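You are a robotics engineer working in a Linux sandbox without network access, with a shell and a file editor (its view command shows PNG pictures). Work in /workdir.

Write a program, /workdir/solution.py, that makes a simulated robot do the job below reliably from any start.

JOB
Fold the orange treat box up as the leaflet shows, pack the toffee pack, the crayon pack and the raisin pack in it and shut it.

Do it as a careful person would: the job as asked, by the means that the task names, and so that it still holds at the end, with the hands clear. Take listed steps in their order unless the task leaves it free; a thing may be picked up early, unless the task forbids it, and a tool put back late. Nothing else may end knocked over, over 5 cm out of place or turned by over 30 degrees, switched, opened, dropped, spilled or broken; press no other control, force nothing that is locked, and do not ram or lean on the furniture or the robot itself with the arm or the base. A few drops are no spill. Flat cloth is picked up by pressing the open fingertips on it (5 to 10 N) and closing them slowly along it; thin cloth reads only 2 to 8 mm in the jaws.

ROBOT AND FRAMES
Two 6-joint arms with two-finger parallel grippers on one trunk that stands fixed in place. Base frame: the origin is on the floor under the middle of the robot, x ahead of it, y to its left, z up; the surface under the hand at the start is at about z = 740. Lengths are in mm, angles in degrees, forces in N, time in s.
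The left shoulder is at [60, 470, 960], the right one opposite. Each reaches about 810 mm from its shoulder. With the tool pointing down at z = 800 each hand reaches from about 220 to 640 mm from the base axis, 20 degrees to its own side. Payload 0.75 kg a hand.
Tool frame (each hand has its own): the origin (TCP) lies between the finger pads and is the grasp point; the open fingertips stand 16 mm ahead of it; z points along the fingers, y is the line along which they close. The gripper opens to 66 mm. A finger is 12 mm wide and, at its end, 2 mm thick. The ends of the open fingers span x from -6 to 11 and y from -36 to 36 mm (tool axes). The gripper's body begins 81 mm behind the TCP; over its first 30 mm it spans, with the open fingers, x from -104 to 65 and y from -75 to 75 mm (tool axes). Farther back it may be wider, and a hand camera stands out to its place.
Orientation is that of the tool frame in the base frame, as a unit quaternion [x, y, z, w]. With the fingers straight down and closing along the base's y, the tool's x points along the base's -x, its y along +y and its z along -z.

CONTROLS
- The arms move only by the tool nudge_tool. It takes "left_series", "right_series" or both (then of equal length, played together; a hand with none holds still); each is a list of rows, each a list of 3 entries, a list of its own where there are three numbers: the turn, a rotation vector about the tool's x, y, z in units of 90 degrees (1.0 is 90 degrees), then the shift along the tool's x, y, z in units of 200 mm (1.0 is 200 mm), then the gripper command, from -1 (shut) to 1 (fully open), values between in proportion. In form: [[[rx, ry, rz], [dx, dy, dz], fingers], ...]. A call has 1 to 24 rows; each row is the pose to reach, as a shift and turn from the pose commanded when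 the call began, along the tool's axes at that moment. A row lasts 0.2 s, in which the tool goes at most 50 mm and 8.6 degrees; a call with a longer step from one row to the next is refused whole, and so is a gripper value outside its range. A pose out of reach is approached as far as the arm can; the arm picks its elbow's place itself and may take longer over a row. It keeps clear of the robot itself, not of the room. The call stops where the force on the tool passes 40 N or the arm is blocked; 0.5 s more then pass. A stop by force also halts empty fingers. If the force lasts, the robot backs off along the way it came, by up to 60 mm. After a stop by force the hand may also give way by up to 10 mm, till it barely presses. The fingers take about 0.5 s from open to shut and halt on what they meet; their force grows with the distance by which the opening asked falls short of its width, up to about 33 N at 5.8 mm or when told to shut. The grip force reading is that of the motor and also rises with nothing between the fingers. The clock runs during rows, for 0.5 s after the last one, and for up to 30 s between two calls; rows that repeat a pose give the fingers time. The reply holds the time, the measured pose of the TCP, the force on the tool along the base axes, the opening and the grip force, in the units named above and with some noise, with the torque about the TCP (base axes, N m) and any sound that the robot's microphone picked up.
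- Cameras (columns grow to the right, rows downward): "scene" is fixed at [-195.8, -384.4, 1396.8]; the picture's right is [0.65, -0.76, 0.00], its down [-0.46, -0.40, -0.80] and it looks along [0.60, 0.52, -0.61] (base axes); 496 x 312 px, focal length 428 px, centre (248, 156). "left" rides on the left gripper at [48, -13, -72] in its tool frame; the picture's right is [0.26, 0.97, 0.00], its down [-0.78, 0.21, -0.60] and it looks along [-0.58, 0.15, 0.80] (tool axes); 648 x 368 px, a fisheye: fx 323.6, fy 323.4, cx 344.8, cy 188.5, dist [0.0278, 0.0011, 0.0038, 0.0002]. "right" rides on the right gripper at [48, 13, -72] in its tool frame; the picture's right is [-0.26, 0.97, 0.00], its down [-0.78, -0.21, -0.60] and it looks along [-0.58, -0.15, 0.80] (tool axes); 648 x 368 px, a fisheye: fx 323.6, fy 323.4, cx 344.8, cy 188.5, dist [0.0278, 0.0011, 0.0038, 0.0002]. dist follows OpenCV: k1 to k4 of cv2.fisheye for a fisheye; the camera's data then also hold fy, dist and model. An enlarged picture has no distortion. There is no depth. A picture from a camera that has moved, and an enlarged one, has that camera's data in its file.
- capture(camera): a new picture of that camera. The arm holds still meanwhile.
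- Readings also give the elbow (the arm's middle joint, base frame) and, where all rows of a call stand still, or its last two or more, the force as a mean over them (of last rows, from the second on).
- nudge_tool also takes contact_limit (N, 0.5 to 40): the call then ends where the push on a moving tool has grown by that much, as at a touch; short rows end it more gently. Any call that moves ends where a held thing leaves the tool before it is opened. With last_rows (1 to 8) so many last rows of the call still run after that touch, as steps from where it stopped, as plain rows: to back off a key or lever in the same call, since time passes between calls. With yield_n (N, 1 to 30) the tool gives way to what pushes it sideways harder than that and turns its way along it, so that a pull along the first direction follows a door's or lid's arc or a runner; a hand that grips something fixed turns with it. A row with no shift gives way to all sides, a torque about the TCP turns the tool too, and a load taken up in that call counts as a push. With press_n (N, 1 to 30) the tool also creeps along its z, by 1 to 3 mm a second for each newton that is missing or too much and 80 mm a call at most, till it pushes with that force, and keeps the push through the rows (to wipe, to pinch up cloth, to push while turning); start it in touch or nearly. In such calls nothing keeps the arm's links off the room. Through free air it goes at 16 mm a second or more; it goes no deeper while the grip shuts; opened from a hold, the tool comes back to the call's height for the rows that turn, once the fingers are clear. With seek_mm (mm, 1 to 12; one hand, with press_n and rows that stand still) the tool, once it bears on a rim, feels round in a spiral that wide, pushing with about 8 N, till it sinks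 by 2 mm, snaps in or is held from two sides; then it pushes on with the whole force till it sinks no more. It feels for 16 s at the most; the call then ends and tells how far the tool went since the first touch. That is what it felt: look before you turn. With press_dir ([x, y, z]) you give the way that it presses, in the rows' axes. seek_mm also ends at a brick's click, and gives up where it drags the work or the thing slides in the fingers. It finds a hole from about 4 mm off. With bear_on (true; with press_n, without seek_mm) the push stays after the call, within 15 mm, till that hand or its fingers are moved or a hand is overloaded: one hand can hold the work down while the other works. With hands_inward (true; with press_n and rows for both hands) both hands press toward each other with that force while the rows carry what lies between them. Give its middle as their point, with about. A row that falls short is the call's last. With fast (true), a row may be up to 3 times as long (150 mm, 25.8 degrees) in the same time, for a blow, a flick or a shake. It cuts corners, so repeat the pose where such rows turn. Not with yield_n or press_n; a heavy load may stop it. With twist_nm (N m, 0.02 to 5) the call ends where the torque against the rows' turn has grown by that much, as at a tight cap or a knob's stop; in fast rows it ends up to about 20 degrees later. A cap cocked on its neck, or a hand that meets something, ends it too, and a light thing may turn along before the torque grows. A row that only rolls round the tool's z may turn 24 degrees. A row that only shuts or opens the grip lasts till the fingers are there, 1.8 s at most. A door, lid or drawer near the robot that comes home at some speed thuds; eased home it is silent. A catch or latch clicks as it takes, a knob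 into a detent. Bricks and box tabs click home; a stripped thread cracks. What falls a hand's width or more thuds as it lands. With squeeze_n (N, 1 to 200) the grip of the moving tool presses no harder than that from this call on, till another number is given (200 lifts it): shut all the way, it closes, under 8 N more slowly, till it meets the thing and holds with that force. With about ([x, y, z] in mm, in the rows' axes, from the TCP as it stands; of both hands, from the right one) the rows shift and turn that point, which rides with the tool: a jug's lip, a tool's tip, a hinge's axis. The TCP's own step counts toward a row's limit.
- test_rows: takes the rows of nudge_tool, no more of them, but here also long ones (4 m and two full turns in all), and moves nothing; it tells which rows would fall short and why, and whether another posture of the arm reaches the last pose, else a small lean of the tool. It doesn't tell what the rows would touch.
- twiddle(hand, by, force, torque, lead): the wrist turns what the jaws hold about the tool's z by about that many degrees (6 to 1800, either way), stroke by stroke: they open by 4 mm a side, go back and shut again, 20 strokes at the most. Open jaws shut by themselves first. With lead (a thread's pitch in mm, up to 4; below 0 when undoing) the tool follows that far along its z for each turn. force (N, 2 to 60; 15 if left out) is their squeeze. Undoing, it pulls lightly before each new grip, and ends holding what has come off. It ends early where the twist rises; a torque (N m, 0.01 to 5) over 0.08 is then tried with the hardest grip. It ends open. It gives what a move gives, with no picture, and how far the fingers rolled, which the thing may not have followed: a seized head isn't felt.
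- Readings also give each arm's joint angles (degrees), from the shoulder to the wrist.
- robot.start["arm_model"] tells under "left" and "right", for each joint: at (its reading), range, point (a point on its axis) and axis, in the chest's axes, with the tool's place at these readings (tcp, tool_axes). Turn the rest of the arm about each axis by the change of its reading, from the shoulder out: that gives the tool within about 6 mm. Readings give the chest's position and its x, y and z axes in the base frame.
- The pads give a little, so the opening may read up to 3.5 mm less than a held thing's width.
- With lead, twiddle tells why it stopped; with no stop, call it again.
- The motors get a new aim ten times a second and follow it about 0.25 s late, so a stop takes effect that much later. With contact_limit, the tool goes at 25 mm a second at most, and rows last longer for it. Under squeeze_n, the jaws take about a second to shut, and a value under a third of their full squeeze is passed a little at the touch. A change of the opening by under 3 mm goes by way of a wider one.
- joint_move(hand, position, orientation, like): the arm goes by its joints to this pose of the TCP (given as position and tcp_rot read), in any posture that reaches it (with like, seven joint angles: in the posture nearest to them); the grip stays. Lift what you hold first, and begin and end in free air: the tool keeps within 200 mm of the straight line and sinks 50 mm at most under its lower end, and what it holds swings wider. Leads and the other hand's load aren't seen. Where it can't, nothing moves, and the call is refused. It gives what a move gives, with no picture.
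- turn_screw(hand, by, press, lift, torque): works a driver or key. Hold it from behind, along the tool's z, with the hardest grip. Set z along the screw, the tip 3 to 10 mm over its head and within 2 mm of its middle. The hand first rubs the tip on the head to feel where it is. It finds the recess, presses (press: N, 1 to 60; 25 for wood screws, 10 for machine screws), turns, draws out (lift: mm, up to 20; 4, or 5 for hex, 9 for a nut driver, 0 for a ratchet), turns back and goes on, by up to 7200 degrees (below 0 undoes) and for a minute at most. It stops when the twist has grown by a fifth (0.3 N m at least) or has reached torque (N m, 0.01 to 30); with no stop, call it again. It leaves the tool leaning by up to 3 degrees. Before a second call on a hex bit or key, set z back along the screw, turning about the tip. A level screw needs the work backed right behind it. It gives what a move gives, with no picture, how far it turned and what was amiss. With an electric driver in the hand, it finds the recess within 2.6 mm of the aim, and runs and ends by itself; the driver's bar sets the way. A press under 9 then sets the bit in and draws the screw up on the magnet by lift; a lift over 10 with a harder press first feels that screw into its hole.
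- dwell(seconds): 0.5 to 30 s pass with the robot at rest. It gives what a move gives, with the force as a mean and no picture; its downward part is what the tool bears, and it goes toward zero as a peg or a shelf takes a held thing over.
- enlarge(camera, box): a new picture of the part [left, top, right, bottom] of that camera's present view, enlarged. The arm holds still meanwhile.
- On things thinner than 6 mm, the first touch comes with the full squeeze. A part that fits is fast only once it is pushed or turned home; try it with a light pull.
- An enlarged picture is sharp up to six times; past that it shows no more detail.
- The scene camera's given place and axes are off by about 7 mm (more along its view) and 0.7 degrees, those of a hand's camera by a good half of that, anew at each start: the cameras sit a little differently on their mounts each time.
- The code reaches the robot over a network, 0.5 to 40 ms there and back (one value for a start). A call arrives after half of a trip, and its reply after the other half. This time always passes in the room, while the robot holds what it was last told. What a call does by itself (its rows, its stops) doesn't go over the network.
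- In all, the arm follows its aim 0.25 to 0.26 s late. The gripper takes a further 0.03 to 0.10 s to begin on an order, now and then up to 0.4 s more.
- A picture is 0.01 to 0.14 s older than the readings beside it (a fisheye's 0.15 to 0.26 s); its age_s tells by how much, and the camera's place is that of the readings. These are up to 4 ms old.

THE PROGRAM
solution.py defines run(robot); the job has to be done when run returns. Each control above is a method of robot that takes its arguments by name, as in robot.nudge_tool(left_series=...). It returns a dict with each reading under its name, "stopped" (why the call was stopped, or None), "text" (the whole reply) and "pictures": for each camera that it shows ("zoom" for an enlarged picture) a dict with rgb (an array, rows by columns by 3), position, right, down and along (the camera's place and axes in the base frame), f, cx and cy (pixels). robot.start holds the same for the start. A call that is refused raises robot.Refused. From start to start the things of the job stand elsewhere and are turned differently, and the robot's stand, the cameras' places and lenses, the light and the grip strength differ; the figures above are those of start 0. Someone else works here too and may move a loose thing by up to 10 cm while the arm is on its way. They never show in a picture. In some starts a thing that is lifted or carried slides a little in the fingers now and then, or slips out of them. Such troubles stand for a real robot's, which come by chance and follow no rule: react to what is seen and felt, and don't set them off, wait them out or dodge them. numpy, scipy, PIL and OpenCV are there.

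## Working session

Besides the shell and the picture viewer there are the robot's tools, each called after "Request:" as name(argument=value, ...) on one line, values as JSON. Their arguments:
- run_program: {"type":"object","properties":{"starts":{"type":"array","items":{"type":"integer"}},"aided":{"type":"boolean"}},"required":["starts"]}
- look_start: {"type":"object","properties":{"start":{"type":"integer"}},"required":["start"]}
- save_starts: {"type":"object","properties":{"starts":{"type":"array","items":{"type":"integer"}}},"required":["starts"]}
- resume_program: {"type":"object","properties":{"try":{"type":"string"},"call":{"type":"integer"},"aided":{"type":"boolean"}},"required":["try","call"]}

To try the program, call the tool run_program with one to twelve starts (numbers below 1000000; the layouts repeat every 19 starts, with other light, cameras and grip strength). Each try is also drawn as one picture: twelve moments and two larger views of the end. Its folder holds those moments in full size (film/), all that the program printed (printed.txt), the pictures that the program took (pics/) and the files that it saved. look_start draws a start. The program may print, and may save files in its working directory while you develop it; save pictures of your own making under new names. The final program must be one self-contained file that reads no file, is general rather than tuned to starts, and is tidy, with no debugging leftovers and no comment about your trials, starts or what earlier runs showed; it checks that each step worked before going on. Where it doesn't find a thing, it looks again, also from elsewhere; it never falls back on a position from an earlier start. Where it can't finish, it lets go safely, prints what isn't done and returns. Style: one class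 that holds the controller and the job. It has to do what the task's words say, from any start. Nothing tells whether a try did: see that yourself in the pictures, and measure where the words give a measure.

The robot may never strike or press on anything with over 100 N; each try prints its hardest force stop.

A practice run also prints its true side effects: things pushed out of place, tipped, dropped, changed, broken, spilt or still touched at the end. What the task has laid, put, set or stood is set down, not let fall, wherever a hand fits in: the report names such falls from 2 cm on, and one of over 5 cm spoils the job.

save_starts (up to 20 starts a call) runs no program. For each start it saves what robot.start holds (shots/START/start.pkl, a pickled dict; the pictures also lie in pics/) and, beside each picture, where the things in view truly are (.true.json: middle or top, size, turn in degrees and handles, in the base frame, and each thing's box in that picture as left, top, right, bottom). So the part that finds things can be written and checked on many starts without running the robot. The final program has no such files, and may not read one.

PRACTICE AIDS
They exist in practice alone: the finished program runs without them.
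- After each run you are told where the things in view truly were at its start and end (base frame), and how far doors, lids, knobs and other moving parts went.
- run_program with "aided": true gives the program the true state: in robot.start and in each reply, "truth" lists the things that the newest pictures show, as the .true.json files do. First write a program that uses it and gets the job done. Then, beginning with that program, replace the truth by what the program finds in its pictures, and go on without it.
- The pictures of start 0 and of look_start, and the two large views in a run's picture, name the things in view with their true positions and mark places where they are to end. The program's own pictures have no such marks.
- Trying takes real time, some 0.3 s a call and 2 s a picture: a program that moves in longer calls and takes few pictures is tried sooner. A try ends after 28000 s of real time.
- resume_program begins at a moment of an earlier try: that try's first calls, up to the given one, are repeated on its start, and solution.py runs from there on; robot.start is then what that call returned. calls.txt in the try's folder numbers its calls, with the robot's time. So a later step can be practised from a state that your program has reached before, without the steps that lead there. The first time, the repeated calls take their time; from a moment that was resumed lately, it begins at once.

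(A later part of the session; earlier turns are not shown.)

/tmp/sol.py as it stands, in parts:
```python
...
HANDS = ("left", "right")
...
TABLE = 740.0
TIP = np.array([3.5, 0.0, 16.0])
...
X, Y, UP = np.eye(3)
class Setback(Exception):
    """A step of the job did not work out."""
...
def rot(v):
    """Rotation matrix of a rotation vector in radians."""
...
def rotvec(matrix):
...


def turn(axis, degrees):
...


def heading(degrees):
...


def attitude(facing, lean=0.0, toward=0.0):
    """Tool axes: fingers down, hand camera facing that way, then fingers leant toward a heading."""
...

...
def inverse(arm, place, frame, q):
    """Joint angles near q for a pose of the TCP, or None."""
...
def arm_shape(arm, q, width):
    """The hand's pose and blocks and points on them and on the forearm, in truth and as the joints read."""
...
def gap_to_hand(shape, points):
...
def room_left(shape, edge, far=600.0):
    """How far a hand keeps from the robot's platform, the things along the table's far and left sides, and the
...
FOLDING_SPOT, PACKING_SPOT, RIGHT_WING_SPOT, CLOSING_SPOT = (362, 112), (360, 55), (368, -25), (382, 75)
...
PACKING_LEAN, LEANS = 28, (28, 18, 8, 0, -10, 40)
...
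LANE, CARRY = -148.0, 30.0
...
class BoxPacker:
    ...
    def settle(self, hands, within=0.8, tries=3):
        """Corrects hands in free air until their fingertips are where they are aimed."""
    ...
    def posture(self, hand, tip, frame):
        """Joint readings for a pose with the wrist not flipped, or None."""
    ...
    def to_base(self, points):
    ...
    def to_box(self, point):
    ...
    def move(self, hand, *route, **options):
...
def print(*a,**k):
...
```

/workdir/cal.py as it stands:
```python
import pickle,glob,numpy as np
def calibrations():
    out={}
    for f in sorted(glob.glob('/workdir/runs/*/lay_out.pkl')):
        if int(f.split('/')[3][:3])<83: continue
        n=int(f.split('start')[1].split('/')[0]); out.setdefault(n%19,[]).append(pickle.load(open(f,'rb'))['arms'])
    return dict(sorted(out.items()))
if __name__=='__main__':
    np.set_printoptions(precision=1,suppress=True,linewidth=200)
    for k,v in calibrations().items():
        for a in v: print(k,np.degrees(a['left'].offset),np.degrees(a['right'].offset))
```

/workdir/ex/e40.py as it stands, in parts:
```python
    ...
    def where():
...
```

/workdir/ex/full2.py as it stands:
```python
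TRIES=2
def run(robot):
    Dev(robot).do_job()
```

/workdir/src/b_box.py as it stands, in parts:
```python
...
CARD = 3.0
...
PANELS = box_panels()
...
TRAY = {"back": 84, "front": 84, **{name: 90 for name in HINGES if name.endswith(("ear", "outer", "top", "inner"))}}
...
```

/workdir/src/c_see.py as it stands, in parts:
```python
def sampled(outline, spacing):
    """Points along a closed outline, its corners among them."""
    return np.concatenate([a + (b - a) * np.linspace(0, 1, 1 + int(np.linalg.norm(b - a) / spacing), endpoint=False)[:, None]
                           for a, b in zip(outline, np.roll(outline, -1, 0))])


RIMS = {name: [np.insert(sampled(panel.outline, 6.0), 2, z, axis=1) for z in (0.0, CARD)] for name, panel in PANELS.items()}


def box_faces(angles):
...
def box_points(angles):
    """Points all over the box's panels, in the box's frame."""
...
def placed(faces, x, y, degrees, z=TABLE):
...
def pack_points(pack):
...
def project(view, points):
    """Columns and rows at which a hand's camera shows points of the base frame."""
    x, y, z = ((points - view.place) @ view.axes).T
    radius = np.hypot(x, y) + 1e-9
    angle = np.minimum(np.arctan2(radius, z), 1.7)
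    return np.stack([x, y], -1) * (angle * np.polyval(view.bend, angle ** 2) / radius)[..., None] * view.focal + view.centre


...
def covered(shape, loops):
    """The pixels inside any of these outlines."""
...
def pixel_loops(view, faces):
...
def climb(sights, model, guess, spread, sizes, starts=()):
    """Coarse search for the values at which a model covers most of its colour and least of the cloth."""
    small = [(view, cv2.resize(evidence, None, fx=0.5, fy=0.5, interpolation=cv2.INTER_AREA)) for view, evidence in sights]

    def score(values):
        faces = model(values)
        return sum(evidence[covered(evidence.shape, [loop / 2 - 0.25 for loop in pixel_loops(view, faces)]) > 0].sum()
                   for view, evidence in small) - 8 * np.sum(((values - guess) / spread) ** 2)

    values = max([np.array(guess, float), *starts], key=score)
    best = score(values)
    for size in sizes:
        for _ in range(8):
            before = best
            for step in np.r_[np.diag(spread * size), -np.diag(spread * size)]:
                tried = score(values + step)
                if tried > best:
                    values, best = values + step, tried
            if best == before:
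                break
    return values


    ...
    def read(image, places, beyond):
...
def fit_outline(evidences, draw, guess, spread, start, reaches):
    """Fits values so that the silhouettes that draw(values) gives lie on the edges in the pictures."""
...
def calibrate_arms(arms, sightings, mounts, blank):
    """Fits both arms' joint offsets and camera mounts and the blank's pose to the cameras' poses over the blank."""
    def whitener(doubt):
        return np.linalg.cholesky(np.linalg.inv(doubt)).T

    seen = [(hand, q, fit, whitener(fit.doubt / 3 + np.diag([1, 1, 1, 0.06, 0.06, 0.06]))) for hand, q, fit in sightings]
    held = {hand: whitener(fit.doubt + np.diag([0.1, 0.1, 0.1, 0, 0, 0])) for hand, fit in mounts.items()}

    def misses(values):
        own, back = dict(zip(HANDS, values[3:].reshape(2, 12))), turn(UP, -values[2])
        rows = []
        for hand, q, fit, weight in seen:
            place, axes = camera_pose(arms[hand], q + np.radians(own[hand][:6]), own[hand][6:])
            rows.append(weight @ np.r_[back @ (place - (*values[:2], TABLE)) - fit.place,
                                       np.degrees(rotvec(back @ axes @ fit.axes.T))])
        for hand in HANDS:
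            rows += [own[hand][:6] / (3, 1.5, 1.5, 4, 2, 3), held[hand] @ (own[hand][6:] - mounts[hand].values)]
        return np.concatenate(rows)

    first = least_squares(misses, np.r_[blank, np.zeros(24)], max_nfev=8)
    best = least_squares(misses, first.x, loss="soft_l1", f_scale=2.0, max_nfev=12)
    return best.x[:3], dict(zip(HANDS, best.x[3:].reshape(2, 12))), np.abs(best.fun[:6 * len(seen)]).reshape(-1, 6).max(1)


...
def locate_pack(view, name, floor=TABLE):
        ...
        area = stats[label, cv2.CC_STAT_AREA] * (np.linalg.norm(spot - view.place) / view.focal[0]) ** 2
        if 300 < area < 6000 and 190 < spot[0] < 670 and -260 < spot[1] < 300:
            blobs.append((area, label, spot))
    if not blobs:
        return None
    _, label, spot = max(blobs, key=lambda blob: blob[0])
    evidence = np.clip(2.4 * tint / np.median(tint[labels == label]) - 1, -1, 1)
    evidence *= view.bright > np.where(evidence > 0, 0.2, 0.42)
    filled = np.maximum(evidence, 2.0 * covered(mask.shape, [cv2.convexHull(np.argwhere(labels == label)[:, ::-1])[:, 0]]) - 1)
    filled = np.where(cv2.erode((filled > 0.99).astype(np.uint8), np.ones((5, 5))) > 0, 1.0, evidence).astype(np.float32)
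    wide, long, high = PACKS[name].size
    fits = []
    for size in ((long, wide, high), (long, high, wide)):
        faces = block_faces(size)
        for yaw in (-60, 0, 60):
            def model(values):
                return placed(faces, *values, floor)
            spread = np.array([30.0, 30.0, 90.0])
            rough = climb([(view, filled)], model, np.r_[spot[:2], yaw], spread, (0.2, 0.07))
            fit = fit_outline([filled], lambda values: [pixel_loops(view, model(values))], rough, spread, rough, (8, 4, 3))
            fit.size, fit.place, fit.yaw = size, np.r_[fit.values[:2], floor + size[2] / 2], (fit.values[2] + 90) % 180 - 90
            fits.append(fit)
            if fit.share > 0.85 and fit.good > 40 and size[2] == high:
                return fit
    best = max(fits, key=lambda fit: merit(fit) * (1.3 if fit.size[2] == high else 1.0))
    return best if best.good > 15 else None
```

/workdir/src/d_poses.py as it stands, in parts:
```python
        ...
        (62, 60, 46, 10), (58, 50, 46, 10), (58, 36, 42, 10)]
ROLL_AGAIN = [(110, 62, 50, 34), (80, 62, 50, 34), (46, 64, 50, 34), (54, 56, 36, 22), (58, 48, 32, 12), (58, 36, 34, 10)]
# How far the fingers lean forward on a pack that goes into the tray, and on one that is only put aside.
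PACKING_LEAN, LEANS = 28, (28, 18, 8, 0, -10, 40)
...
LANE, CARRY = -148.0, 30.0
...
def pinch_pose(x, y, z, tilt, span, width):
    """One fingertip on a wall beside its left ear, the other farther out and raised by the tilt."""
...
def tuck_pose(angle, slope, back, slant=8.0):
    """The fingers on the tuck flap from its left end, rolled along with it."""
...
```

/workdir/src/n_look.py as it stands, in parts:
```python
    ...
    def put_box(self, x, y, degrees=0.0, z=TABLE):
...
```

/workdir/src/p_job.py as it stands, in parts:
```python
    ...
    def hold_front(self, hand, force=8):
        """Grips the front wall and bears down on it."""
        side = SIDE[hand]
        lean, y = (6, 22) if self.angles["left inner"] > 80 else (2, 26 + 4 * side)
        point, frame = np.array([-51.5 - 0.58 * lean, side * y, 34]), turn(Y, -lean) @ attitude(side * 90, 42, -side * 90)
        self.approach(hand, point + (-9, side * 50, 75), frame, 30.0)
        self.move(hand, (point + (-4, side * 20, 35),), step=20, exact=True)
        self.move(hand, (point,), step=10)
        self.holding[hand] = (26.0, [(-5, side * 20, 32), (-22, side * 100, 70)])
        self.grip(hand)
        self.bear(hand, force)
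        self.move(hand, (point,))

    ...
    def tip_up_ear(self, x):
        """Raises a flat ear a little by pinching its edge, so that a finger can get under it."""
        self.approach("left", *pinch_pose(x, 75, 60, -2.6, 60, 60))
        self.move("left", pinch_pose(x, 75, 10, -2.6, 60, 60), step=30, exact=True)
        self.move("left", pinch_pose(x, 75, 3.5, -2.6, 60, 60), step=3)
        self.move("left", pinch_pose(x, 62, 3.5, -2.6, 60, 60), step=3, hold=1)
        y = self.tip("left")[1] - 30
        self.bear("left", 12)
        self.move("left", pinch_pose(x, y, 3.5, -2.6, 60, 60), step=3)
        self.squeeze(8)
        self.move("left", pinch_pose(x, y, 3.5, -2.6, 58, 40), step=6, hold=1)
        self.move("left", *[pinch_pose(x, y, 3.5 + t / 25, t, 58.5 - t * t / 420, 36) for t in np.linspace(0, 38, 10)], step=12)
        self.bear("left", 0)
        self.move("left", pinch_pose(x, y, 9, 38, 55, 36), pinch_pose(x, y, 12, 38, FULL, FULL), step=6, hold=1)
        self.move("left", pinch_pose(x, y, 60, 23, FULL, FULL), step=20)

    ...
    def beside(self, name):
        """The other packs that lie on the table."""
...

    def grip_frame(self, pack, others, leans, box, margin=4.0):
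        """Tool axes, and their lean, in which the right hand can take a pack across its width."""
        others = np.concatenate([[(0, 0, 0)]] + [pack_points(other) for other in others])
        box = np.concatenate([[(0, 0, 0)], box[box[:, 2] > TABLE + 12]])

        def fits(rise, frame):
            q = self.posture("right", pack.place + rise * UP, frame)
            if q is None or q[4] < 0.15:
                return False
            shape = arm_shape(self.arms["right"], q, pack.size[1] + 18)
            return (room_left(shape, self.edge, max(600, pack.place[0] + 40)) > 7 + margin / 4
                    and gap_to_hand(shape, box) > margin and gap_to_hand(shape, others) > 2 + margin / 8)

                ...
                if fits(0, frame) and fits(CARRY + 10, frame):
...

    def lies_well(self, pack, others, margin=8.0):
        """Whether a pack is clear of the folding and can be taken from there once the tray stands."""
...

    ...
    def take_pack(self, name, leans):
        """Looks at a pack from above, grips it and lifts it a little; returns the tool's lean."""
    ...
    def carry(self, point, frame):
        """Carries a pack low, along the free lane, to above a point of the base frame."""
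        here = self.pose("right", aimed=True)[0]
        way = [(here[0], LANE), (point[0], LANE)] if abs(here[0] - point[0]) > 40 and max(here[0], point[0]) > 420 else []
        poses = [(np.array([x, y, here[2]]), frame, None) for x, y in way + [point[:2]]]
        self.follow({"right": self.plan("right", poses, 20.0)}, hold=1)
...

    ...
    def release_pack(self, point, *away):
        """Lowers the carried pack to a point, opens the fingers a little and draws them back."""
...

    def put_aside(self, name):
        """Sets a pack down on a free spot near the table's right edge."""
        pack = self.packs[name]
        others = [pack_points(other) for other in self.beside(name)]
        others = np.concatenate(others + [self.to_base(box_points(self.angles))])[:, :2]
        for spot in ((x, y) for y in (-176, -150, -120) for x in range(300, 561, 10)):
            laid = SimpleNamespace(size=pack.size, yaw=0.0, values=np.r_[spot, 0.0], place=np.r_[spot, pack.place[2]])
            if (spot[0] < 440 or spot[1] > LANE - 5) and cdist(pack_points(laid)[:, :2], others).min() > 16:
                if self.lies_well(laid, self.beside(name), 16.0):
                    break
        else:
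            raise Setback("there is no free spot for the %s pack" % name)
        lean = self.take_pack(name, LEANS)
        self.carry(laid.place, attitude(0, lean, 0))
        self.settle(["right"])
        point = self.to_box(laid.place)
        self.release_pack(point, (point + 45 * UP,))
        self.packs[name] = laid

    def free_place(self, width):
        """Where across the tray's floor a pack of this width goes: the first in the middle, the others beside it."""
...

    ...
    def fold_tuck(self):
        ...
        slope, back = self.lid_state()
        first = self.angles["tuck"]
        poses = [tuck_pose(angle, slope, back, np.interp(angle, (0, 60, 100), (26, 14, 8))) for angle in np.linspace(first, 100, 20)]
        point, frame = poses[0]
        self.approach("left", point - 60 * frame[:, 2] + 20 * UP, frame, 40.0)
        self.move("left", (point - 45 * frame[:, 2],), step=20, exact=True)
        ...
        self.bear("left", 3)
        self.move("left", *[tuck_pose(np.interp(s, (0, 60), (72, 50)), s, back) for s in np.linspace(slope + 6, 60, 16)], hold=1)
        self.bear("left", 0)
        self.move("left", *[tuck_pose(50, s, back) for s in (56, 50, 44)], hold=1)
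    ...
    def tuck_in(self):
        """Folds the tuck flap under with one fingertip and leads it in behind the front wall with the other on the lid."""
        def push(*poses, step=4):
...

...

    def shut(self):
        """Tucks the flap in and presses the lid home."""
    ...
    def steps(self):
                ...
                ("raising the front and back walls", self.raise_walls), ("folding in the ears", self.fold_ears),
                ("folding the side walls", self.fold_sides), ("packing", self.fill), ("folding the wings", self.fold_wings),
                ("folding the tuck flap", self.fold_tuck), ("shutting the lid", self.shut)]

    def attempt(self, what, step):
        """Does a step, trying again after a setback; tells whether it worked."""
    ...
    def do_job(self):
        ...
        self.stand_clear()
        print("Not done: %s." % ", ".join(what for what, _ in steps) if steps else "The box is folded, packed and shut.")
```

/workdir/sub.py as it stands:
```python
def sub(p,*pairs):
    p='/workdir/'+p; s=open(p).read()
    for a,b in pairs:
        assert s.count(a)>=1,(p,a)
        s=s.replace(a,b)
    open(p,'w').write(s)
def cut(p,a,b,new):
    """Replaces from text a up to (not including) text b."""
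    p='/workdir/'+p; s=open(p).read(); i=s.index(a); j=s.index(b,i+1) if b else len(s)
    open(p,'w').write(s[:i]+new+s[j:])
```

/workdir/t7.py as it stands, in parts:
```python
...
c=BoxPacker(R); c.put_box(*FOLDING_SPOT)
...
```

```bash
cd /workdir && python3 - <<'EOF'
from sub import *
sub('src/c_see.py',
('''    return np.concatenate([a + (b - a) * np.linspace(0, 1, 1 + int(np.linalg.norm(b - a) / spacing), endpoint=False)[:, None]
''','''    return np.concatenate([np.linspace(a, b, 1 + int(np.linalg.norm(b - a) / spacing), endpoint=False)
'''),
('''RIMS = {name: [np.insert(sampled(panel.outline, 6.0), 2, z, axis=1) for z in (0.0, CARD)] for name, panel in PANELS.items()}
''','''RIMS = {name: [np.insert(sampled(panel.outline, 6.0), 2, z, axis=1) for z in (0.0, CARD)]
        for name, panel in PANELS.items()}
'''),
('''    return np.stack([x, y], -1) * (angle * np.polyval(view.bend, angle ** 2) / radius)[..., None] * view.focal + view.centre
''','''    scale = angle * np.polyval(view.bend, angle ** 2) / radius
    return np.stack([x * scale, y * scale], -1) * view.focal + view.centre
'''),
('''    small = [(view, cv2.resize(evidence, None, fx=0.5, fy=0.5, interpolation=cv2.INTER_AREA)) for view, evidence in sights]
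''','''    small = [(view, cv2.resize(evidence, None, fx=0.5, fy=0.5, interpolation=cv2.INTER_AREA))
             for view, evidence in sights]
'''),
('''    seen = [(hand, q, fit, whitener(fit.doubt / 3 + np.diag([1, 1, 1, 0.06, 0.06, 0.06]))) for hand, q, fit in sightings]
''','''    play = np.diag([1, 1, 1, 0.06, 0.06, 0.06])
    seen = [(hand, q, fit, whitener(fit.doubt / 3 + play)) for hand, q, fit in sightings]
'''),
('''    return best.x[:3], dict(zip(HANDS, best.x[3:].reshape(2, 12))), np.abs(best.fun[:6 * len(seen)]).reshape(-1, 6).max(1)
''','''    worst = np.abs(best.fun[:6 * len(seen)]).reshape(-1, 6).max(1)
    return best.x[:3], dict(zip(HANDS, best.x[3:].reshape(2, 12))), worst
'''),
('''    filled = np.maximum(evidence, 2.0 * covered(mask.shape, [cv2.convexHull(np.argwhere(labels == label)[:, ::-1])[:, 0]]) - 1)
    filled = np.where(cv2.erode((filled > 0.99).astype(np.uint8), np.ones((5, 5))) > 0, 1.0, evidence).astype(np.float32)
''','''    hull = covered(mask.shape, [cv2.convexHull(np.argwhere(labels == label)[:, ::-1])[:, 0]])
    core = cv2.erode(hull | (evidence > 0.99), np.ones((5, 5)))
    filled = np.where(core > 0, 1.0, evidence).astype(np.float32)
'''),
('''            fit = fit_outline([filled], lambda values: [pixel_loops(view, model(values))], rough, spread, rough, (8, 4, 3))
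            fit.size, fit.place, fit.yaw = size, np.r_[fit.values[:2], floor + size[2] / 2], (fit.values[2] + 90) % 180 - 90
''','''            fit = fit_outline([filled], lambda values: [pixel_loops(view, model(values))], rough, spread, rough,
                              (8, 4, 3))
            fit.size, fit.place = size, np.r_[fit.values[:2], floor + size[2] / 2]
            fit.yaw = (fit.values[2] + 90) % 180 - 90
'''))
sub('src/d_poses.py',
('(54, 56, 36, 22), (58, 48, 32, 12), (58, 36, 34, 10)]','(54, 56, 36, 22), (58, 48, 32, 12),\n              (58, 36, 34, 10)]'))
sub('src/p_job.py',
('''        point, frame = np.array([-51.5 - 0.58 * lean, side * y, 34]), turn(Y, -lean) @ attitude(side * 90, 42, -side * 90)
''','''        point = np.array([-51.5 - 0.58 * lean, side * y, 34])
        frame = turn(Y, -lean) @ attitude(side * 90, 42, -side * 90)
'''),
('''        self.move("left", *[pinch_pose(x, y, 3.5 + t / 25, t, 58.5 - t * t / 420, 36) for t in np.linspace(0, 38, 10)], step=12)
''','''        tilts = np.linspace(0, 38, 10)
        self.move("left", *[pinch_pose(x, y, 3.5 + t / 25, t, 58.5 - t * t / 420, 36) for t in tilts], step=12)
'''),
('''        way = [(here[0], LANE), (point[0], LANE)] if abs(here[0] - point[0]) > 40 and max(here[0], point[0]) > 420 else []
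''','''        past_lid = abs(here[0] - point[0]) > 40 and max(here[0], point[0]) > 420
        way = [(here[0], LANE), (point[0], LANE)] if past_lid else []
'''),
('''        first = self.angles["tuck"]
        poses = [tuck_pose(angle, slope, back, np.interp(angle, (0, 60, 100), (26, 14, 8))) for angle in np.linspace(first, 100, 20)]
''','''        poses = [tuck_pose(angle, slope, back, np.interp(angle, (0, 60, 100), (26, 14, 8)))
                 for angle in np.linspace(self.angles["tuck"], 100, 20)]
'''),
('''        self.move("left", *[tuck_pose(np.interp(s, (0, 60), (72, 50)), s, back) for s in np.linspace(slope + 6, 60, 16)], hold=1)
''','''        slopes = np.linspace(slope + 6, 60, 16)
        self.move("left", *[tuck_pose(np.interp(s, (0, 60), (72, 50)), s, back) for s in slopes], hold=1)
'''),
('"""Folds the tuck flap under with one fingertip and leads it in behind the front wall with the other on the lid."""','"""Folds the tuck flap under with one fingertip and, with the other on the lid, leads it into the box."""'),
('''                ("folding the side walls", self.fold_sides), ("packing", self.fill), ("folding the wings", self.fold_wings),
                ("folding the tuck flap", self.fold_tuck), ("shutting the lid", self.shut)]
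''','''                ("folding the side walls", self.fold_sides), ("packing", self.fill),
                ("folding the wings", self.fold_wings), ("folding the tuck flap", self.fold_tuck),
                ("shutting the lid", self.shut)]
'''),
('''        print("Not done: %s." % ", ".join(what for what, _ in steps) if steps else "The box is folded, packed and shut.")
''','''        undone = ", ".join(what for what, _ in steps)
        print("Not done: %s." % undone if undone else "The box is folded, packed and shut.")
'''))
EOF
./b; awk 'length>120' src/*.py; grep -n -B3 -A3 '^ENDS\|^TRAY' src/b_box.py | head -5; tail -c 200 src/b_box.py | cat -A | tail -5; ./b ex/full2.py; time ./ma $(seq 19 30) | grep -v -E 'lid has sprung|crank_wall|room [4567]$'
```

```text
42-
43-PANELS = box_panels()
44-HINGES = [name for name in PANELS if name != "floor"]
45:ENDS = {"back": 1, "front": -1}
46:TRAY = {"back": 84, "front": 84, **{name: 90 for name in HINGES if name.endswith(("ear", "outer", "top", "inner"))}}
        step = rot(panel.axis * np.radians(angles.get(name, 0.0)))$
        places[name] = frame @ step, shift + frame @ (panel.crease - step @ panel.crease)$
    return places$
$
$
== 19 0 mock ok t=608 travel=299 calls=297 pics=40
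Setback while packing: the right hand cannot reach [ 346. -115.  779.].
Setback while packing: the right hand cannot reach [ 347. -115.  779.].
Not done: packing, folding the wings, folding the tuck flap, shutting the lid.
== 20 0 mock ok t=616 travel=302 calls=299 pics=40
Setback while packing: the right hand cannot reach [ 347. -115.  779.].
Setback while packing: the right hand cannot reach [ 348. -115.  779.].
Not done: packing, folding the wings, folding the tuck flap, shutting the lid.
== 21 0 mock ok t=824 travel=356 calls=405 pics=51
== 22 0 mock ok t=847 travel=363 calls=416 pics=52
== 23 0 mock ok t=847 travel=363 calls=416 pics=52
== 24 0 mock ok t=814 travel=354 calls=394 pics=50
== 25 0 mock ok t=846 travel=361 calls=416 pics=52
== 26 0 mock ok t=842 travel=361 calls=416 pics=52
== 27 0 mock ok t=812 travel=352 calls=394 pics=50
== 28 0 mock ok t=840 travel=360 calls=416 pics=52
== 29 0 mock ok t=844 travel=362 calls=416 pics=52
== 30 0 mock ok t=845 travel=363 calls=417 pics=52
   # 64 drag_to:1123<lay_out  ROOM table 84 room 1
   # 65 drag_to:1124<lay_out  ROOM table 79 room 1
   # 66 drag_to:1126<lay_out  ROOM table 78 room 1
real	2m47.317s
user	5m24.881s
sys	0m2.033s
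```

```bash
cd /workdir && for n in 19 20; do grep -E 'pack|Setback' /tmp/m$n/out.txt | tail -9 | cut -c1-100; grep -E 'take_pack|carry|put_' /tmp/m$n/log.txt | tail -8 | cut -c1-100; done
```

```text
Setback while packing: the right hand cannot reach [ 346. -115.  779.].
  pack crayon [365.2  55.3   0. ] g158 0.90 h17
  pack toffee [ 275.7 -136.4   33.7] g140 1.00 h18
  pack raisin [ 419.7 -156.9   -0.7] g75 1.00 h18
  pack raisin [ 421.2 -159.1   -0.2] g110 0.98 h18
  pack toffee [ 276.2 -138.4   34.1] g157 0.99 h18
  pack toffee [ 276.1 -138.6   34.2] g128 0.97 h18
Setback while packing: the right hand cannot reach [ 347. -115.  779.].
Not done: packing, folding the wings, folding the tuck flap, shutting the lid.
270 t561 grip:1088<take_pack R[-84.9 -193.8 9.1] e[0.1 0.1 0. ] F[0 0 0] w35.0
271 t562 take_pack:1418<put_in R[-84.7 -193.6 39.2] e[0.2 0.3 0.1] F[0 0 0] w35.0
286 t586 travel:876<take_pack R[-111.9 -193. 135. ] e[0. 0.1 0. ] F[0 0 0] w66.0
288 t591 travel:876<take_pack R[-85.6 -193.1 49.1] e[0.2 0.1 0. ] F[0 0 0] w54.0
289 t592 take_pack:1413<put_in R[-85.6 -193.1 31.1] e[0.2 0.1 0. ] F[0 0 0] w54.0
290 t593 take_pack:1414<put_in R[-85.5 -193.1 9.1] e[0.3 0.1 0.1] F[0 0 0] w54.0
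291 t595 grip:1088<take_pack R[-85.5 -193.1 9.1] e[0.3 0.1 0.1] F[0 0 0] w35.0
292 t596 take_pack:1418<put_in R[-85.4 -193. 39.2] e[0.3 0.2 0.1] F[0 0 0] w35.0
Setback while packing: the right hand cannot reach [ 347. -115.  779.].
  pack crayon [366.1  55.7   0.1] g157 0.90 h17
  pack toffee [ 288.  -144.6   25.2] g159 0.99 h18
  pack raisin [ 423.1 -154.7   -4.9] g81 1.00 h18
  pack raisin [ 424.6 -157.    -5.4] g119 1.00 h18
  pack toffee [ 288.8 -146.7   25.1] g153 0.97 h18
  pack toffee [ 288.6 -146.8   25. ] g127 0.99 h18
Setback while packing: the right hand cannot reach [ 348. -115.  779.].
Not done: packing, folding the wings, folding the tuck flap, shutting the lid.
272 t567 grip:1088<take_pack R[-73. -202.3 9.1] e[0.1 0. -0. ] F[0 0 0] w35.0
273 t568 take_pack:1418<put_in R[-72.9 -202.2 39.1] e[0.1 0.1 0. ] F[0 0 0] w35.0
288 t593 travel:876<take_pack R[-112.7 -201.7 135.1] e[0. 0.1 0. ] F[0 0 0] w66.0
290 t598 travel:876<take_pack R[-74. -201.8 49.1] e[0.1 0.1 0. ] F[0 0 0] w54.0
291 t599 take_pack:1413<put_in R[-74. -201.7 31.1] e[0.2 0.2 0.1] F[0 0 0] w54.0
292 t601 take_pack:1414<put_in R[-74. -201.9 9.1] e[0.1 0.1 0. ] F[0 0 0] w54.0
293 t602 grip:1088<take_pack R[-74. -201.9 9.1] e[0.1 0.1 0. ] F[0 0 0] w35.0
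294 t603 take_pack:1418<put_in R[-74. -201.8 39.1] e[0.1 0.1 0. ] F[0 0 0] w35.0
```

```bash
cd /workdir && cat > t18.py <<'EOF'
exec(open('t7.py').read().split("def dense")[0])
import cal
np.set_printoptions(precision=0,suppress=True,linewidth=200)
C=cal.calibrations(); c.edge=-222; c.arms=C[3][-1]
tray=placed([box_points(TRAY)],*PACKING_SPOT,0)[0]
p=SimpleNamespace(size=(62,36,18),yaw=34,values=np.r_[276,-138,34],place=np.r_[276,-138,749])
f,l=c.grip_frame(p,[],[28],tray); print(f.round(2)*100,l)
q=c.posture('right',p.place+30*UP,f); tw=rotvec(f.T@attitude(0,28,0))
for t in np.linspace(0,1,11):
    tip=p.place+30*UP+t*np.array([70,23,0]); fr=f@rot(tw*t); q=inverse(c.arms['right'],tip-fr@TIP,fr,q+c.arms['right'].offset)-c.arms['right'].offset; print(np.degrees(q))
EOF
python3 t18.py
```

```text
[[-82. -53.  22.]
 [-36.  78.  51.]
 [-44.  34. -83.]] 28
[  53.   17.  136.  133.   10. -101.]
[  54.   18.  134.  140.    5. -104.]
[  55.   18.  132.  180.    1. -141.]
[  57.   19.  130.  295.    3. -253.]
[  58.   20.  127.  306.    8. -261.]
[  59.   21.  125.  310.   13. -262.]
[  60.   22.  122.  313.   17. -262.]
[  61.   24.  119.  315.   22. -262.]
[  61.   25.  115.  317.   27. -261.]
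[  62.   27.  112.  319.   32. -261.]
[  62.   29.  108.  320.   36. -260.]
```

```bash
cd /workdir && sed -i 's/if q is None or q\[4\] < 0.15:/if q is None or q[4] < 0.2 or abs(q[3]) > 1.8:/' src/p_job.py && cat > t17.py <<'EOF'
exec(open('t7.py').read().split("def dense")[0])
import cal
C=cal.calibrations(); rg=np.random.default_rng(0); c.edge=-222; c.put_box(*PACKING_SPOT)
tray=placed([box_points(TRAY)],*PACKING_SPOT,0)[0]
c.check_load=lambda:0
def follow(paths,**k): c.path=np.array([q for q,_ in paths['right']])
c.follow=follow
def carry_ok(p,f,goals):
    for pt,fr in goals:
        a=c.arms['right']; a.goal=c.posture('right',p.place+CARRY*UP,f)
        try: c.carry(np.array(pt),fr)
        except Setback: return 'C'
        if np.abs(np.diff(np.r_[a.goal[None],c.path],axis=0)).max()>.5: return 'S'
    return ''
for y in (-200,-175,-150,-130,-90,-40,20):
    o=''
    for x in (235,255,275,300,330,400,460,520,560,590,620):
        s=''
        for yaw in (-75,-35,0,35,75):
            c.arms=C[list(C)[rg.integers(len(C))]][-1]
            p=SimpleNamespace(size=(70,30,17),yaw=yaw,values=np.r_[x,y,yaw],place=np.r_[x,y,748.5])
            if cdist(pack_points(p),tray).min()<8: s+=' '; continue
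            f,l=c.grip_frame(p,[],[28],tray)
            if f is not None: s+=carry_ok(p,f,[((345,-115,0),attitude(0,28,0))]) or '.'; continue
            f,l=c.grip_frame(p,[],LEANS,tray); s+='X' if f is None else carry_ok(p,f,[((x,-176,0),attitude(0,l,0)) for x in (300,400)]).lower() or {28:'.',18:'1',8:'2',0:'3',-10:'4',40:'+'}[l]
        o+=s+'|'
    print('%4d'%y,o)
EOF
python3 t17.py
```

```text
-200 S444.|S223.|..12.|....S|....S|.....|...4.|...4.|+..X.|X+.XX|XXXXX|
-175 S444.|S222.|..11S|....S|....S|.....|...4.|...3.|...2c|c..2c|c+.1c|
-150 S444.|S222.|..11S|....S|....S|....1|1...1|....2|....2|....2|c...c|
-130 S444.|S222.|..11.|....S|....S|S...S|11..1|1...1|2...1|....1|c...1|
 -90 .444.|S222S|S.11.|S...S|S....|.....|.43..|.1...|2....|1....|1....|
 -40 .444S|.223.|XX  .|     |     |     |cX33.|.22..|.1...|.1...|XX.+.|
  20 3444X|X222X|X   X|     |     |     |XXXXX|.41.s|.X.+.|XXXX+|XXXXX|
```

```bash
cd /workdir && ./b ex/full2.py; time ./ma 19 20 31 32 33 34 35 36 37 38 | grep -v -E 'lid has sprung|crank_wall|room [4567]$'; rm -rf src_092; cp -r src src_092
```

```text
== 19 0 mock ok t=842 travel=361 calls=416 pics=52
== 20 0 mock ok t=846 travel=362 calls=418 pics=52
== 31 0 mock ok t=845 travel=361 calls=416 pics=52
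== 32 0 mock ok t=843 travel=361 calls=416 pics=52
== 33 0 mock ok t=827 travel=357 calls=405 pics=51
== 34 0 mock ok t=831 travel=358 calls=405 pics=51
   # 45 carry:1427<put_aside  ROOM table 114 room -3
   # 46 release_pack:1439<put_aside  ROOM table 84 room -3
   # 47 release_pack:1442<put_aside  ROOM table 84 room -3
   # 48 release_pack:1444<put_aside  ROOM table 99 room -3
== 35 0 mock ok t=831 travel=360 calls=405 pics=51
== 36 0 mock ok t=830 travel=357 calls=405 pics=51
== 37 0 mock ok t=845 travel=363 calls=416 pics=52
   # 271 release_pack:1439<put_aside  ROOM table 35 room 0
   # 272 release_pack:1442<put_aside  ROOM table 35 room 0
== 38 0 mock ok t=842 travel=361 calls=416 pics=52
real	2m14.611s
user	4m20.887s
sys	0m1.531s
```

```bash
cd /workdir && python3 - <<'EOF'
from sub import *
cut('src/p_job.py','    def grip_frame','    def lies_well','''    def has_room(self, pack, frame, others, box, margin):
        """Whether the right hand, with these tool axes, fits round a pack and just above it."""
        others = np.concatenate([[(0, 0, 0)]] + [pack_points(other) for other in others])
        box = np.concatenate([[(0, 0, 0)], box[box[:, 2] > TABLE + 12]])
        for rise in (0, CARRY + 10):
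            q = self.posture("right", pack.place + rise * UP, frame)
            if q is None or q[4] < 0.2 or abs(q[3]) > 1.8:
                return False
            shape = arm_shape(self.arms["right"], q, pack.size[1] + 18)
            if (room_left(shape, self.edge, max(600, pack.place[0] + 40)) < 7 + margin / 4
                    or gap_to_hand(shape, box) < margin or gap_to_hand(shape, others) < 2 + margin / 8):
                return False
        return True

    def grip_frame(self, pack, others, leans, box, margin=4.0):
        """Tool axes, and their lean, in which the right hand can take a pack across its width."""
        for tilt, lean in product((0, 7, 14, 20, -10, -20, 28, -30), leans):
            for yaw in (pack.yaw, pack.yaw - np.copysign(180, pack.yaw))[:1 + (abs(pack.yaw) > 60)]:
                frame = turn(heading(yaw), -tilt) @ attitude(yaw, lean, yaw)
                if self.has_room(pack, frame, others, box, margin):
                    return frame, lean
        return None, None

''')
cut('src/p_job.py','    def put_aside','    def free_place','''    def put_aside(self, name):
        """Sets a pack down on a free spot near the table's right edge."""
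        frame = attitude(0, self.take_pack(name, LEANS), 0)
        pack, others, box = self.packs[name], self.beside(name), self.to_base(box_points(self.angles))
        taken = np.concatenate([pack_points(other) for other in others] + [box])[:, :2]
        for spot in ((x, y) for y in (-176, -150, -120) for x in range(300, 561, 10) if x < 440 or y > LANE - 5):
            laid = SimpleNamespace(size=pack.size, yaw=0.0, values=np.r_[spot, 0.0], place=np.r_[spot, pack.place[2]])
            if (cdist(pack_points(laid)[:, :2], taken).min() > 16 and self.has_room(laid, frame, others, box, 4.0)
                    and self.lies_well(laid, others, 16.0)):
                break
        else:
            raise Setback("there is no free spot for the %s pack" % name)
        self.carry(laid.place, frame)
        self.settle(["right"])
        point = self.to_box(laid.place)
        self.release_pack(point, (point + 45 * UP,))
        self.packs[name] = laid

''')
EOF
./b ex/full2.py; time ./ma 34 37 2 3 7 13 16 22 15 18 | grep -v -E 'lid has sprung|crank_wall|room [4567]$'; for n in 34 37 2 3 7 13 16 22 15 18; do echo -n "$n:$(grep -c 'release_pack:.*put_aside' /tmp/m$n/log.txt) "; done
```

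```text
== 34 0 mock ok t=831 travel=358 calls=405 pics=51
== 37 0 mock ok t=845 travel=363 calls=416 pics=52
== 2 0 mock ok t=825 travel=356 calls=405 pics=51
== 3 0 mock ok t=862 travel=368 calls=427 pics=53
== 7 0 mock ok t=843 travel=361 calls=416 pics=52
== 13 0 mock ok t=843 travel=362 calls=416 pics=52
== 16 0 mock ok t=830 travel=359 calls=405 pics=51
== 22 0 mock ok t=847 travel=363 calls=416 pics=52
== 15 0 mock ok t=831 travel=358 calls=405 pics=51
== 18 0 mock ok t=846 travel=365 calls=416 pics=52
34:3 37:6 2:3 3:9 7:6 13:6 16:3 22:6 15:3 18:6 
real	2m12.349s
user	4m14.126s
sys	0m1.617s
```

Request:
run_program(starts=[114,115,119,120,123,124,125,127,128,129,131,132], aided=true)

```text
start 114: the program ran to its end; ended at 1014 s after 542 calls; force stops 0; side effects: none; picture: runs/092_start114/film.png
truly, at the start (base frame, mm): orange treat box middle [400.0, 152.0, 741.0], turned -62.0 degrees; toffee pack middle [276.0, -139.0, 749.0], turned -56.0 degrees; orange treat box inside top [404.0, 154.0, 743.0], turned -62.0 degrees; crayon pack middle [388.0, -91.0, 748.0], turned -65.0 degrees; raisin pack middle [421.0, -159.0, 749.0], turned -90.0 degrees; orange treat box right front ear middle [383.0, 26.0, 741.0], turned to -0.0 degrees (shut 90.0, open 0.0); orange treat box front wall middle [334.0, 116.0, 741.0], turned to 0.0 degrees (shut 90.0, open 0.0); orange treat box left front ear middle [286.0, 206.0, 741.0], turned to -0.0 degrees (shut 90.0, open 0.0); orange treat box left outer wall middle [349.0, 247.0, 741.0], turned to -0.0 degrees (shut 90.0, open 0.0); orange treat box right inner wall middle [478.0, 8.0, 741.0], turned to 0.0 degrees (shut 90.0, open 0.0); orange treat box right wall top middle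 [465.0, 32.0, 741.0], turned to -0.0 degrees (shut 90.0, open 0.0); orange treat box left wall top middle [336.0, 271.0, 741.0], turned to -0.0 degrees (shut 90.0, open 0.0); orange treat box right outer wall middle [452.0, 57.0, 741.0], turned to -0.0 degrees (shut 90.0, open 0.0); orange treat box left inner wall middle [323.0, 295.0, 741.0], turned to 0.0 degrees (shut 90.0, open 0.0); mug middle [597.0, -330.0, 927.0], turned -160.0 degrees; orange treat box back wall middle [467.0, 188.0, 741.0], turned to -0.0 degrees (shut 90.0, open 0.0)
truly, at the end (base frame, mm): orange treat box inside top [396.0, 80.0, 743.0], turned -86.0 degrees; orange treat box left wall top middle [387.0, 159.0, 791.0], turned to 80.7 degrees (shut 90.0, open 0.0); handle tip middle [309.0, 392.0, 746.0], turned 0.0 degrees; orange treat box left front ear middle [354.0, 157.0, 767.0], turned to 89.6 degrees (shut 90.0, open 0.0); orange treat box left outer wall middle [387.0, 163.0, 766.0], turned to 89.5 degrees (shut 90.0, open 0.0); orange treat box left inner wall middle [387.0, 156.0, 768.0], turned to 98.3 degrees (shut 90.0, open 0.0); orange treat box left lid wing middle [387.0, 152.0, 771.0], turned to 88.7 degrees (shut 90.0, open 0.0); handle tip middle [309.0, 440.0, 746.0], turned 0.0 degrees; mug middle [597.0, -330.0, 927.0], turned -160.0 degrees; orange treat box right wall top middle [398.0, -1.0, 791.0], turned to 80.7 degrees (shut 90.0, open 0.0); orange treat box lid middle [393.0, 79.0, 788.0], turned to 91.1 degrees (shut 90.0, open 0.0); ball of twine middle [573.0, 367.0, 776.0], turned -60.0 degrees; eyelet bucket middle [360.0, 565.0, 812.0], turned 147.0 degrees; orange treat box right front ear middle [365.0, -3.0, 767.0], turned to 89.7 degrees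 (shut 90.0, open 0.0); orange treat box right outer wall middle [398.0, -4.0, 766.0], turned to 89.5 degrees (shut 90.0, open 0.0); orange treat box right inner wall middle [398.0, 3.0, 768.0], turned to 98.4 degrees (shut 90.0, open 0.0)
truly, parts that move: orange treat box right front ear turns from 90 (shut) to 0 (open) degrees: -0 at the start, -27 to 163.2 on the way, 89.7 at the end; orange treat box front wall turns from 90 (shut) to 0 (open) degrees: 0 at the start, 0 to 146.2 on the way, 82.5 at the end; orange treat box left front ear turns from 90 (shut) to 0 (open) degrees: -0 at the start, -38.6 to 154.1 on the way, 89.6 at the end; orange treat box left outer wall turns from 90 (shut) to 0 (open) degrees: -0 at the start, -0.5 to 90.4 on the way, 89.5 at the end; orange treat box right inner wall turns from 90 (shut) to 0 (open) degrees: 0 at the start, 0 to 110.8 on the way, 98.4 at the end; orange treat box right wall top turns from 90 (shut) to 0 (open) degrees: -0 at the start, -0 to 96.2 on the way, 80.7 at the end; orange treat box left wall top turns from 90 (shut) to 0 (open) degrees: -0 at the start, -0.8 to 97.7 on the way, 80.7 at the end; orange treat box right outer wall turns from 90 (shut) to 0 (open) degrees: -0 at the start, -0.9 to 92.6 on the way, 89.5 at the end
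The box is folded, packed and shut.

start 115: the program ran to its end; ended at 992 s after 523 calls; force stops 0; side effects: none; picture: runs/092_start115/film.png
truly, at the start (base frame, mm): orange treat box middle [301.0, 156.0, 741.0], turned -80.0 degrees; toffee pack middle [288.0, -147.0, 749.0], turned -65.0 degrees; orange treat box inside top [304.0, 157.0, 743.0], turned -80.0 degrees; crayon pack middle [526.0, -20.0, 748.0], turned -84.0 degrees; raisin pack middle [424.0, -157.0, 749.0], turned -95.0 degrees; orange treat box back wall middle [375.0, 170.0, 741.0], turned to -0.0 degrees (shut 90.0, open 0.0); orange treat box lid middle [449.0, 183.0, 741.0], turned to -0.0 degrees (shut 90.0, open 0.0); orange treat box left back ear middle [356.0, 270.0, 741.0], turned to 0.0 degrees (shut 90.0, open 0.0); orange treat box left lid wing middle [433.0, 272.0, 741.0], turned to 0.0 degrees (shut 90.0, open 0.0); orange treat box left outer wall middle [281.0, 263.0, 741.0], turned to -0.0 degrees (shut 90.0, open 0.0); orange treat box right back ear middle [392.0, 69.0, 741.0], turned to 0.0 degrees (shut 90.0, open 0.0); orange treat box right lid wing middle [466.0, 96.0, 741.0], turned to 0.0 degrees (shut 90.0, open 0.0); orange treat box left wall top middle [276.0, 290.0, 741.0], turned to -0.0 degrees (shut 90.0, open 0.0); orange treat box tuck flap middle [518.0, 196.0, 741.0], turned to -0.0 degrees (shut 90.0, open 0.0); orange treat box right outer wall middle [320.0, 50.0, 741.0], turned to -0.0 degrees (shut 90.0, open 0.0); orange treat box front wall middle [226.0, 143.0, 741.0], turned to 0.0 degrees (shut 90.0, open 0.0)
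truly, at the end (base frame, mm): orange treat box middle [379.0, 71.0, 741.0], turned -90.0 degrees; orange treat box inside top [383.0, 71.0, 743.0], turned -90.0 degrees; orange treat box left wall top middle [380.0, 151.0, 791.0], turned to 82.1 degrees (shut 90.0, open 0.0); orange treat box left front ear middle [347.0, 151.0, 767.0], turned to 89.6 degrees (shut 90.0, open 0.0); orange treat box left outer wall middle [380.0, 154.0, 766.0], turned to 89.5 degrees (shut 90.0, open 0.0); orange treat box left inner wall middle [380.0, 147.0, 768.0], turned to 97.0 degrees (shut 90.0, open 0.0); orange treat box left lid wing middle [380.0, 143.0, 771.0], turned to 88.7 degrees (shut 90.0, open 0.0); orange treat box right wall top middle [379.0, -9.0, 791.0], turned to 80.8 degrees (shut 90.0, open 0.0); mug middle [597.0, -330.0, 927.0], turned -160.0 degrees; orange treat box right front ear middle [346.0, -9.0, 767.0], turned to 89.4 degrees (shut 90.0, open 0.0); orange treat box right outer wall middle [379.0, -13.0, 766.0], turned to 89.5 degrees (shut 90.0, open 0.0); orange treat box lid middle [380.0, 71.0, 788.0], turned to 91.1 degrees (shut 90.0, open 0.0); orange treat box right inner wall middle [379.0, -6.0, 768.0], turned to 98.3 degrees (shut 90.0, open 0.0); orange treat box right lid wing middle [379.0, -2.0, 771.0], turned to 88.7 degrees (shut 90.0, open 0.0); eyelet bucket middle [360.0, 565.0, 812.0], turned 147.0 degrees; orange treat box front wall middle [325.0, 71.0, 765.0], turned to 82.7 degrees (shut 90.0, open 0.0)
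truly, parts that move: orange treat box back wall turns from 90 (shut) to 0 (open) degrees: -0 at the start, -0.1 to 91.6 on the way, 91.6 at the end; orange treat box lid turns from 90 (shut) to 0 (open) degrees: -0 at the start, -7.2 to 91.1 on the way, 91.1 at the end; orange treat box left back ear turns from 90 (shut) to 0 (open) degrees: 0 at the start, -39.6 to 156.7 on the way, 89.4 at the end; orange treat box left lid wing turns from 90 (shut) to 0 (open) degrees: 0 at the start, -0.4 to 145.8 on the way, 88.7 at the end; orange treat box left outer wall turns from 90 (shut) to 0 (open) degrees: -0 at the start, -0.1 to 90.5 on the way, 89.5 at the end; orange treat box right back ear turns from 90 (shut) to 0 (open) degrees: 0 at the start, -24.1 to 155.2 on the way, 89.4 at the end; orange treat box right lid wing turns from 90 (shut) to 0 (open) degrees: 0 at the start, -0.1 to 149.6 on the way, 88.7 at the end; orange treat box left wall top turns from 90 (shut) to 0 (open) degrees: -0 at the start, -0.7 to 94 on the way, 82.1 at the end
The box is folded, packed and shut.

start 119: the program ran to its end; ended at 1054 s after 568 calls; force stops 0; side effects: none; picture: runs/092_start119/film.png
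truly, at the start (base frame, mm): orange treat box middle [399.0, 89.0, 741.0], turned -88.0 degrees; toffee pack middle [337.0, -168.0, 749.0], turned -99.0 degrees; orange treat box inside top [403.0, 89.0, 743.0], turned -88.0 degrees; crayon pack middle [540.0, -110.0, 748.0], turned -93.0 degrees; raisin pack middle [519.0, -186.0, 749.0], turned -90.0 degrees; orange treat box front wall middle [323.0, 86.0, 741.0], turned to 0.0 degrees (shut 90.0, open 0.0); orange treat box left front ear middle [321.0, 188.0, 741.0], turned to -0.0 degrees (shut 90.0, open 0.0); mug middle [647.0, -380.0, 927.0], turned -160.0 degrees; orange treat box left outer wall middle [395.0, 197.0, 741.0], turned to -0.0 degrees (shut 90.0, open 0.0); orange treat box left wall top middle [394.0, 224.0, 741.0], turned to -0.0 degrees (shut 90.0, open 0.0); orange treat box left inner wall middle [393.0, 251.0, 741.0], turned to 0.0 degrees (shut 90.0, open 0.0); orange treat box right front ear middle [328.0, -16.0, 741.0], turned to -0.0 degrees (shut 90.0, open 0.0); orange treat box right inner wall middle [405.0, -74.0, 741.0], turned to 0.0 degrees (shut 90.0, open 0.0); orange treat box back wall middle [475.0, 91.0, 741.0], turned to -0.0 degrees (shut 90.0, open 0.0); orange treat box left back ear middle [470.0, 193.0, 741.0], turned to 0.0 degrees (shut 90.0, open 0.0); orange treat box right outer wall middle [403.0, -19.0, 741.0], turned to -0.0 degrees (shut 90.0, open 0.0)
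truly, at the end (base frame, mm): orange treat box middle [384.0, 72.0, 741.0], turned -87.0 degrees; crayon pack middle [391.0, 53.0, 751.0], turned -85.0 degrees; handle tip middle [359.0, 342.0, 746.0], turned 0.0 degrees; handle tip middle [359.0, 390.0, 746.0], turned 0.0 degrees; orange treat box left wall top middle [380.0, 153.0, 791.0], turned to 88.2 degrees (shut 90.0, open 0.0); orange treat box left lid wing middle [377.0, 145.0, 784.0], turned to 88.2 degrees (shut 90.0, open 0.0); orange treat box left outer wall middle [380.0, 156.0, 766.0], turned to 89.4 degrees (shut 90.0, open 0.0); orange treat box left front ear middle [348.0, 151.0, 767.0], turned to 89.4 degrees (shut 90.0, open 0.0); tipped twine middle [470.0, 366.0, 742.0]; eyelet bucket middle [410.0, 515.0, 812.0], turned 147.0 degrees; orange treat box right wall top middle [388.0, -8.0, 791.0], turned to 85.0 degrees (shut 90.0, open 0.0); orange treat box lid middle [385.0, 72.0, 801.0], turned to 76.5 degrees (shut 90.0, open 0.0); orange treat box tuck flap middle [335.0, 70.0, 791.0], turned to 95.7 degrees (shut 90.0, open 0.0); orange treat box right lid wing middle [384.0, 0.0, 784.0], turned to 88.2 degrees (shut 90.0, open 0.0); orange treat box right front ear middle [356.0, -9.0, 767.0], turned to 89.4 degrees (shut 90.0, open 0.0); orange treat box right outer wall middle [388.0, -11.0, 766.0], turned to 89.4 degrees (shut 90.0, open 0.0)
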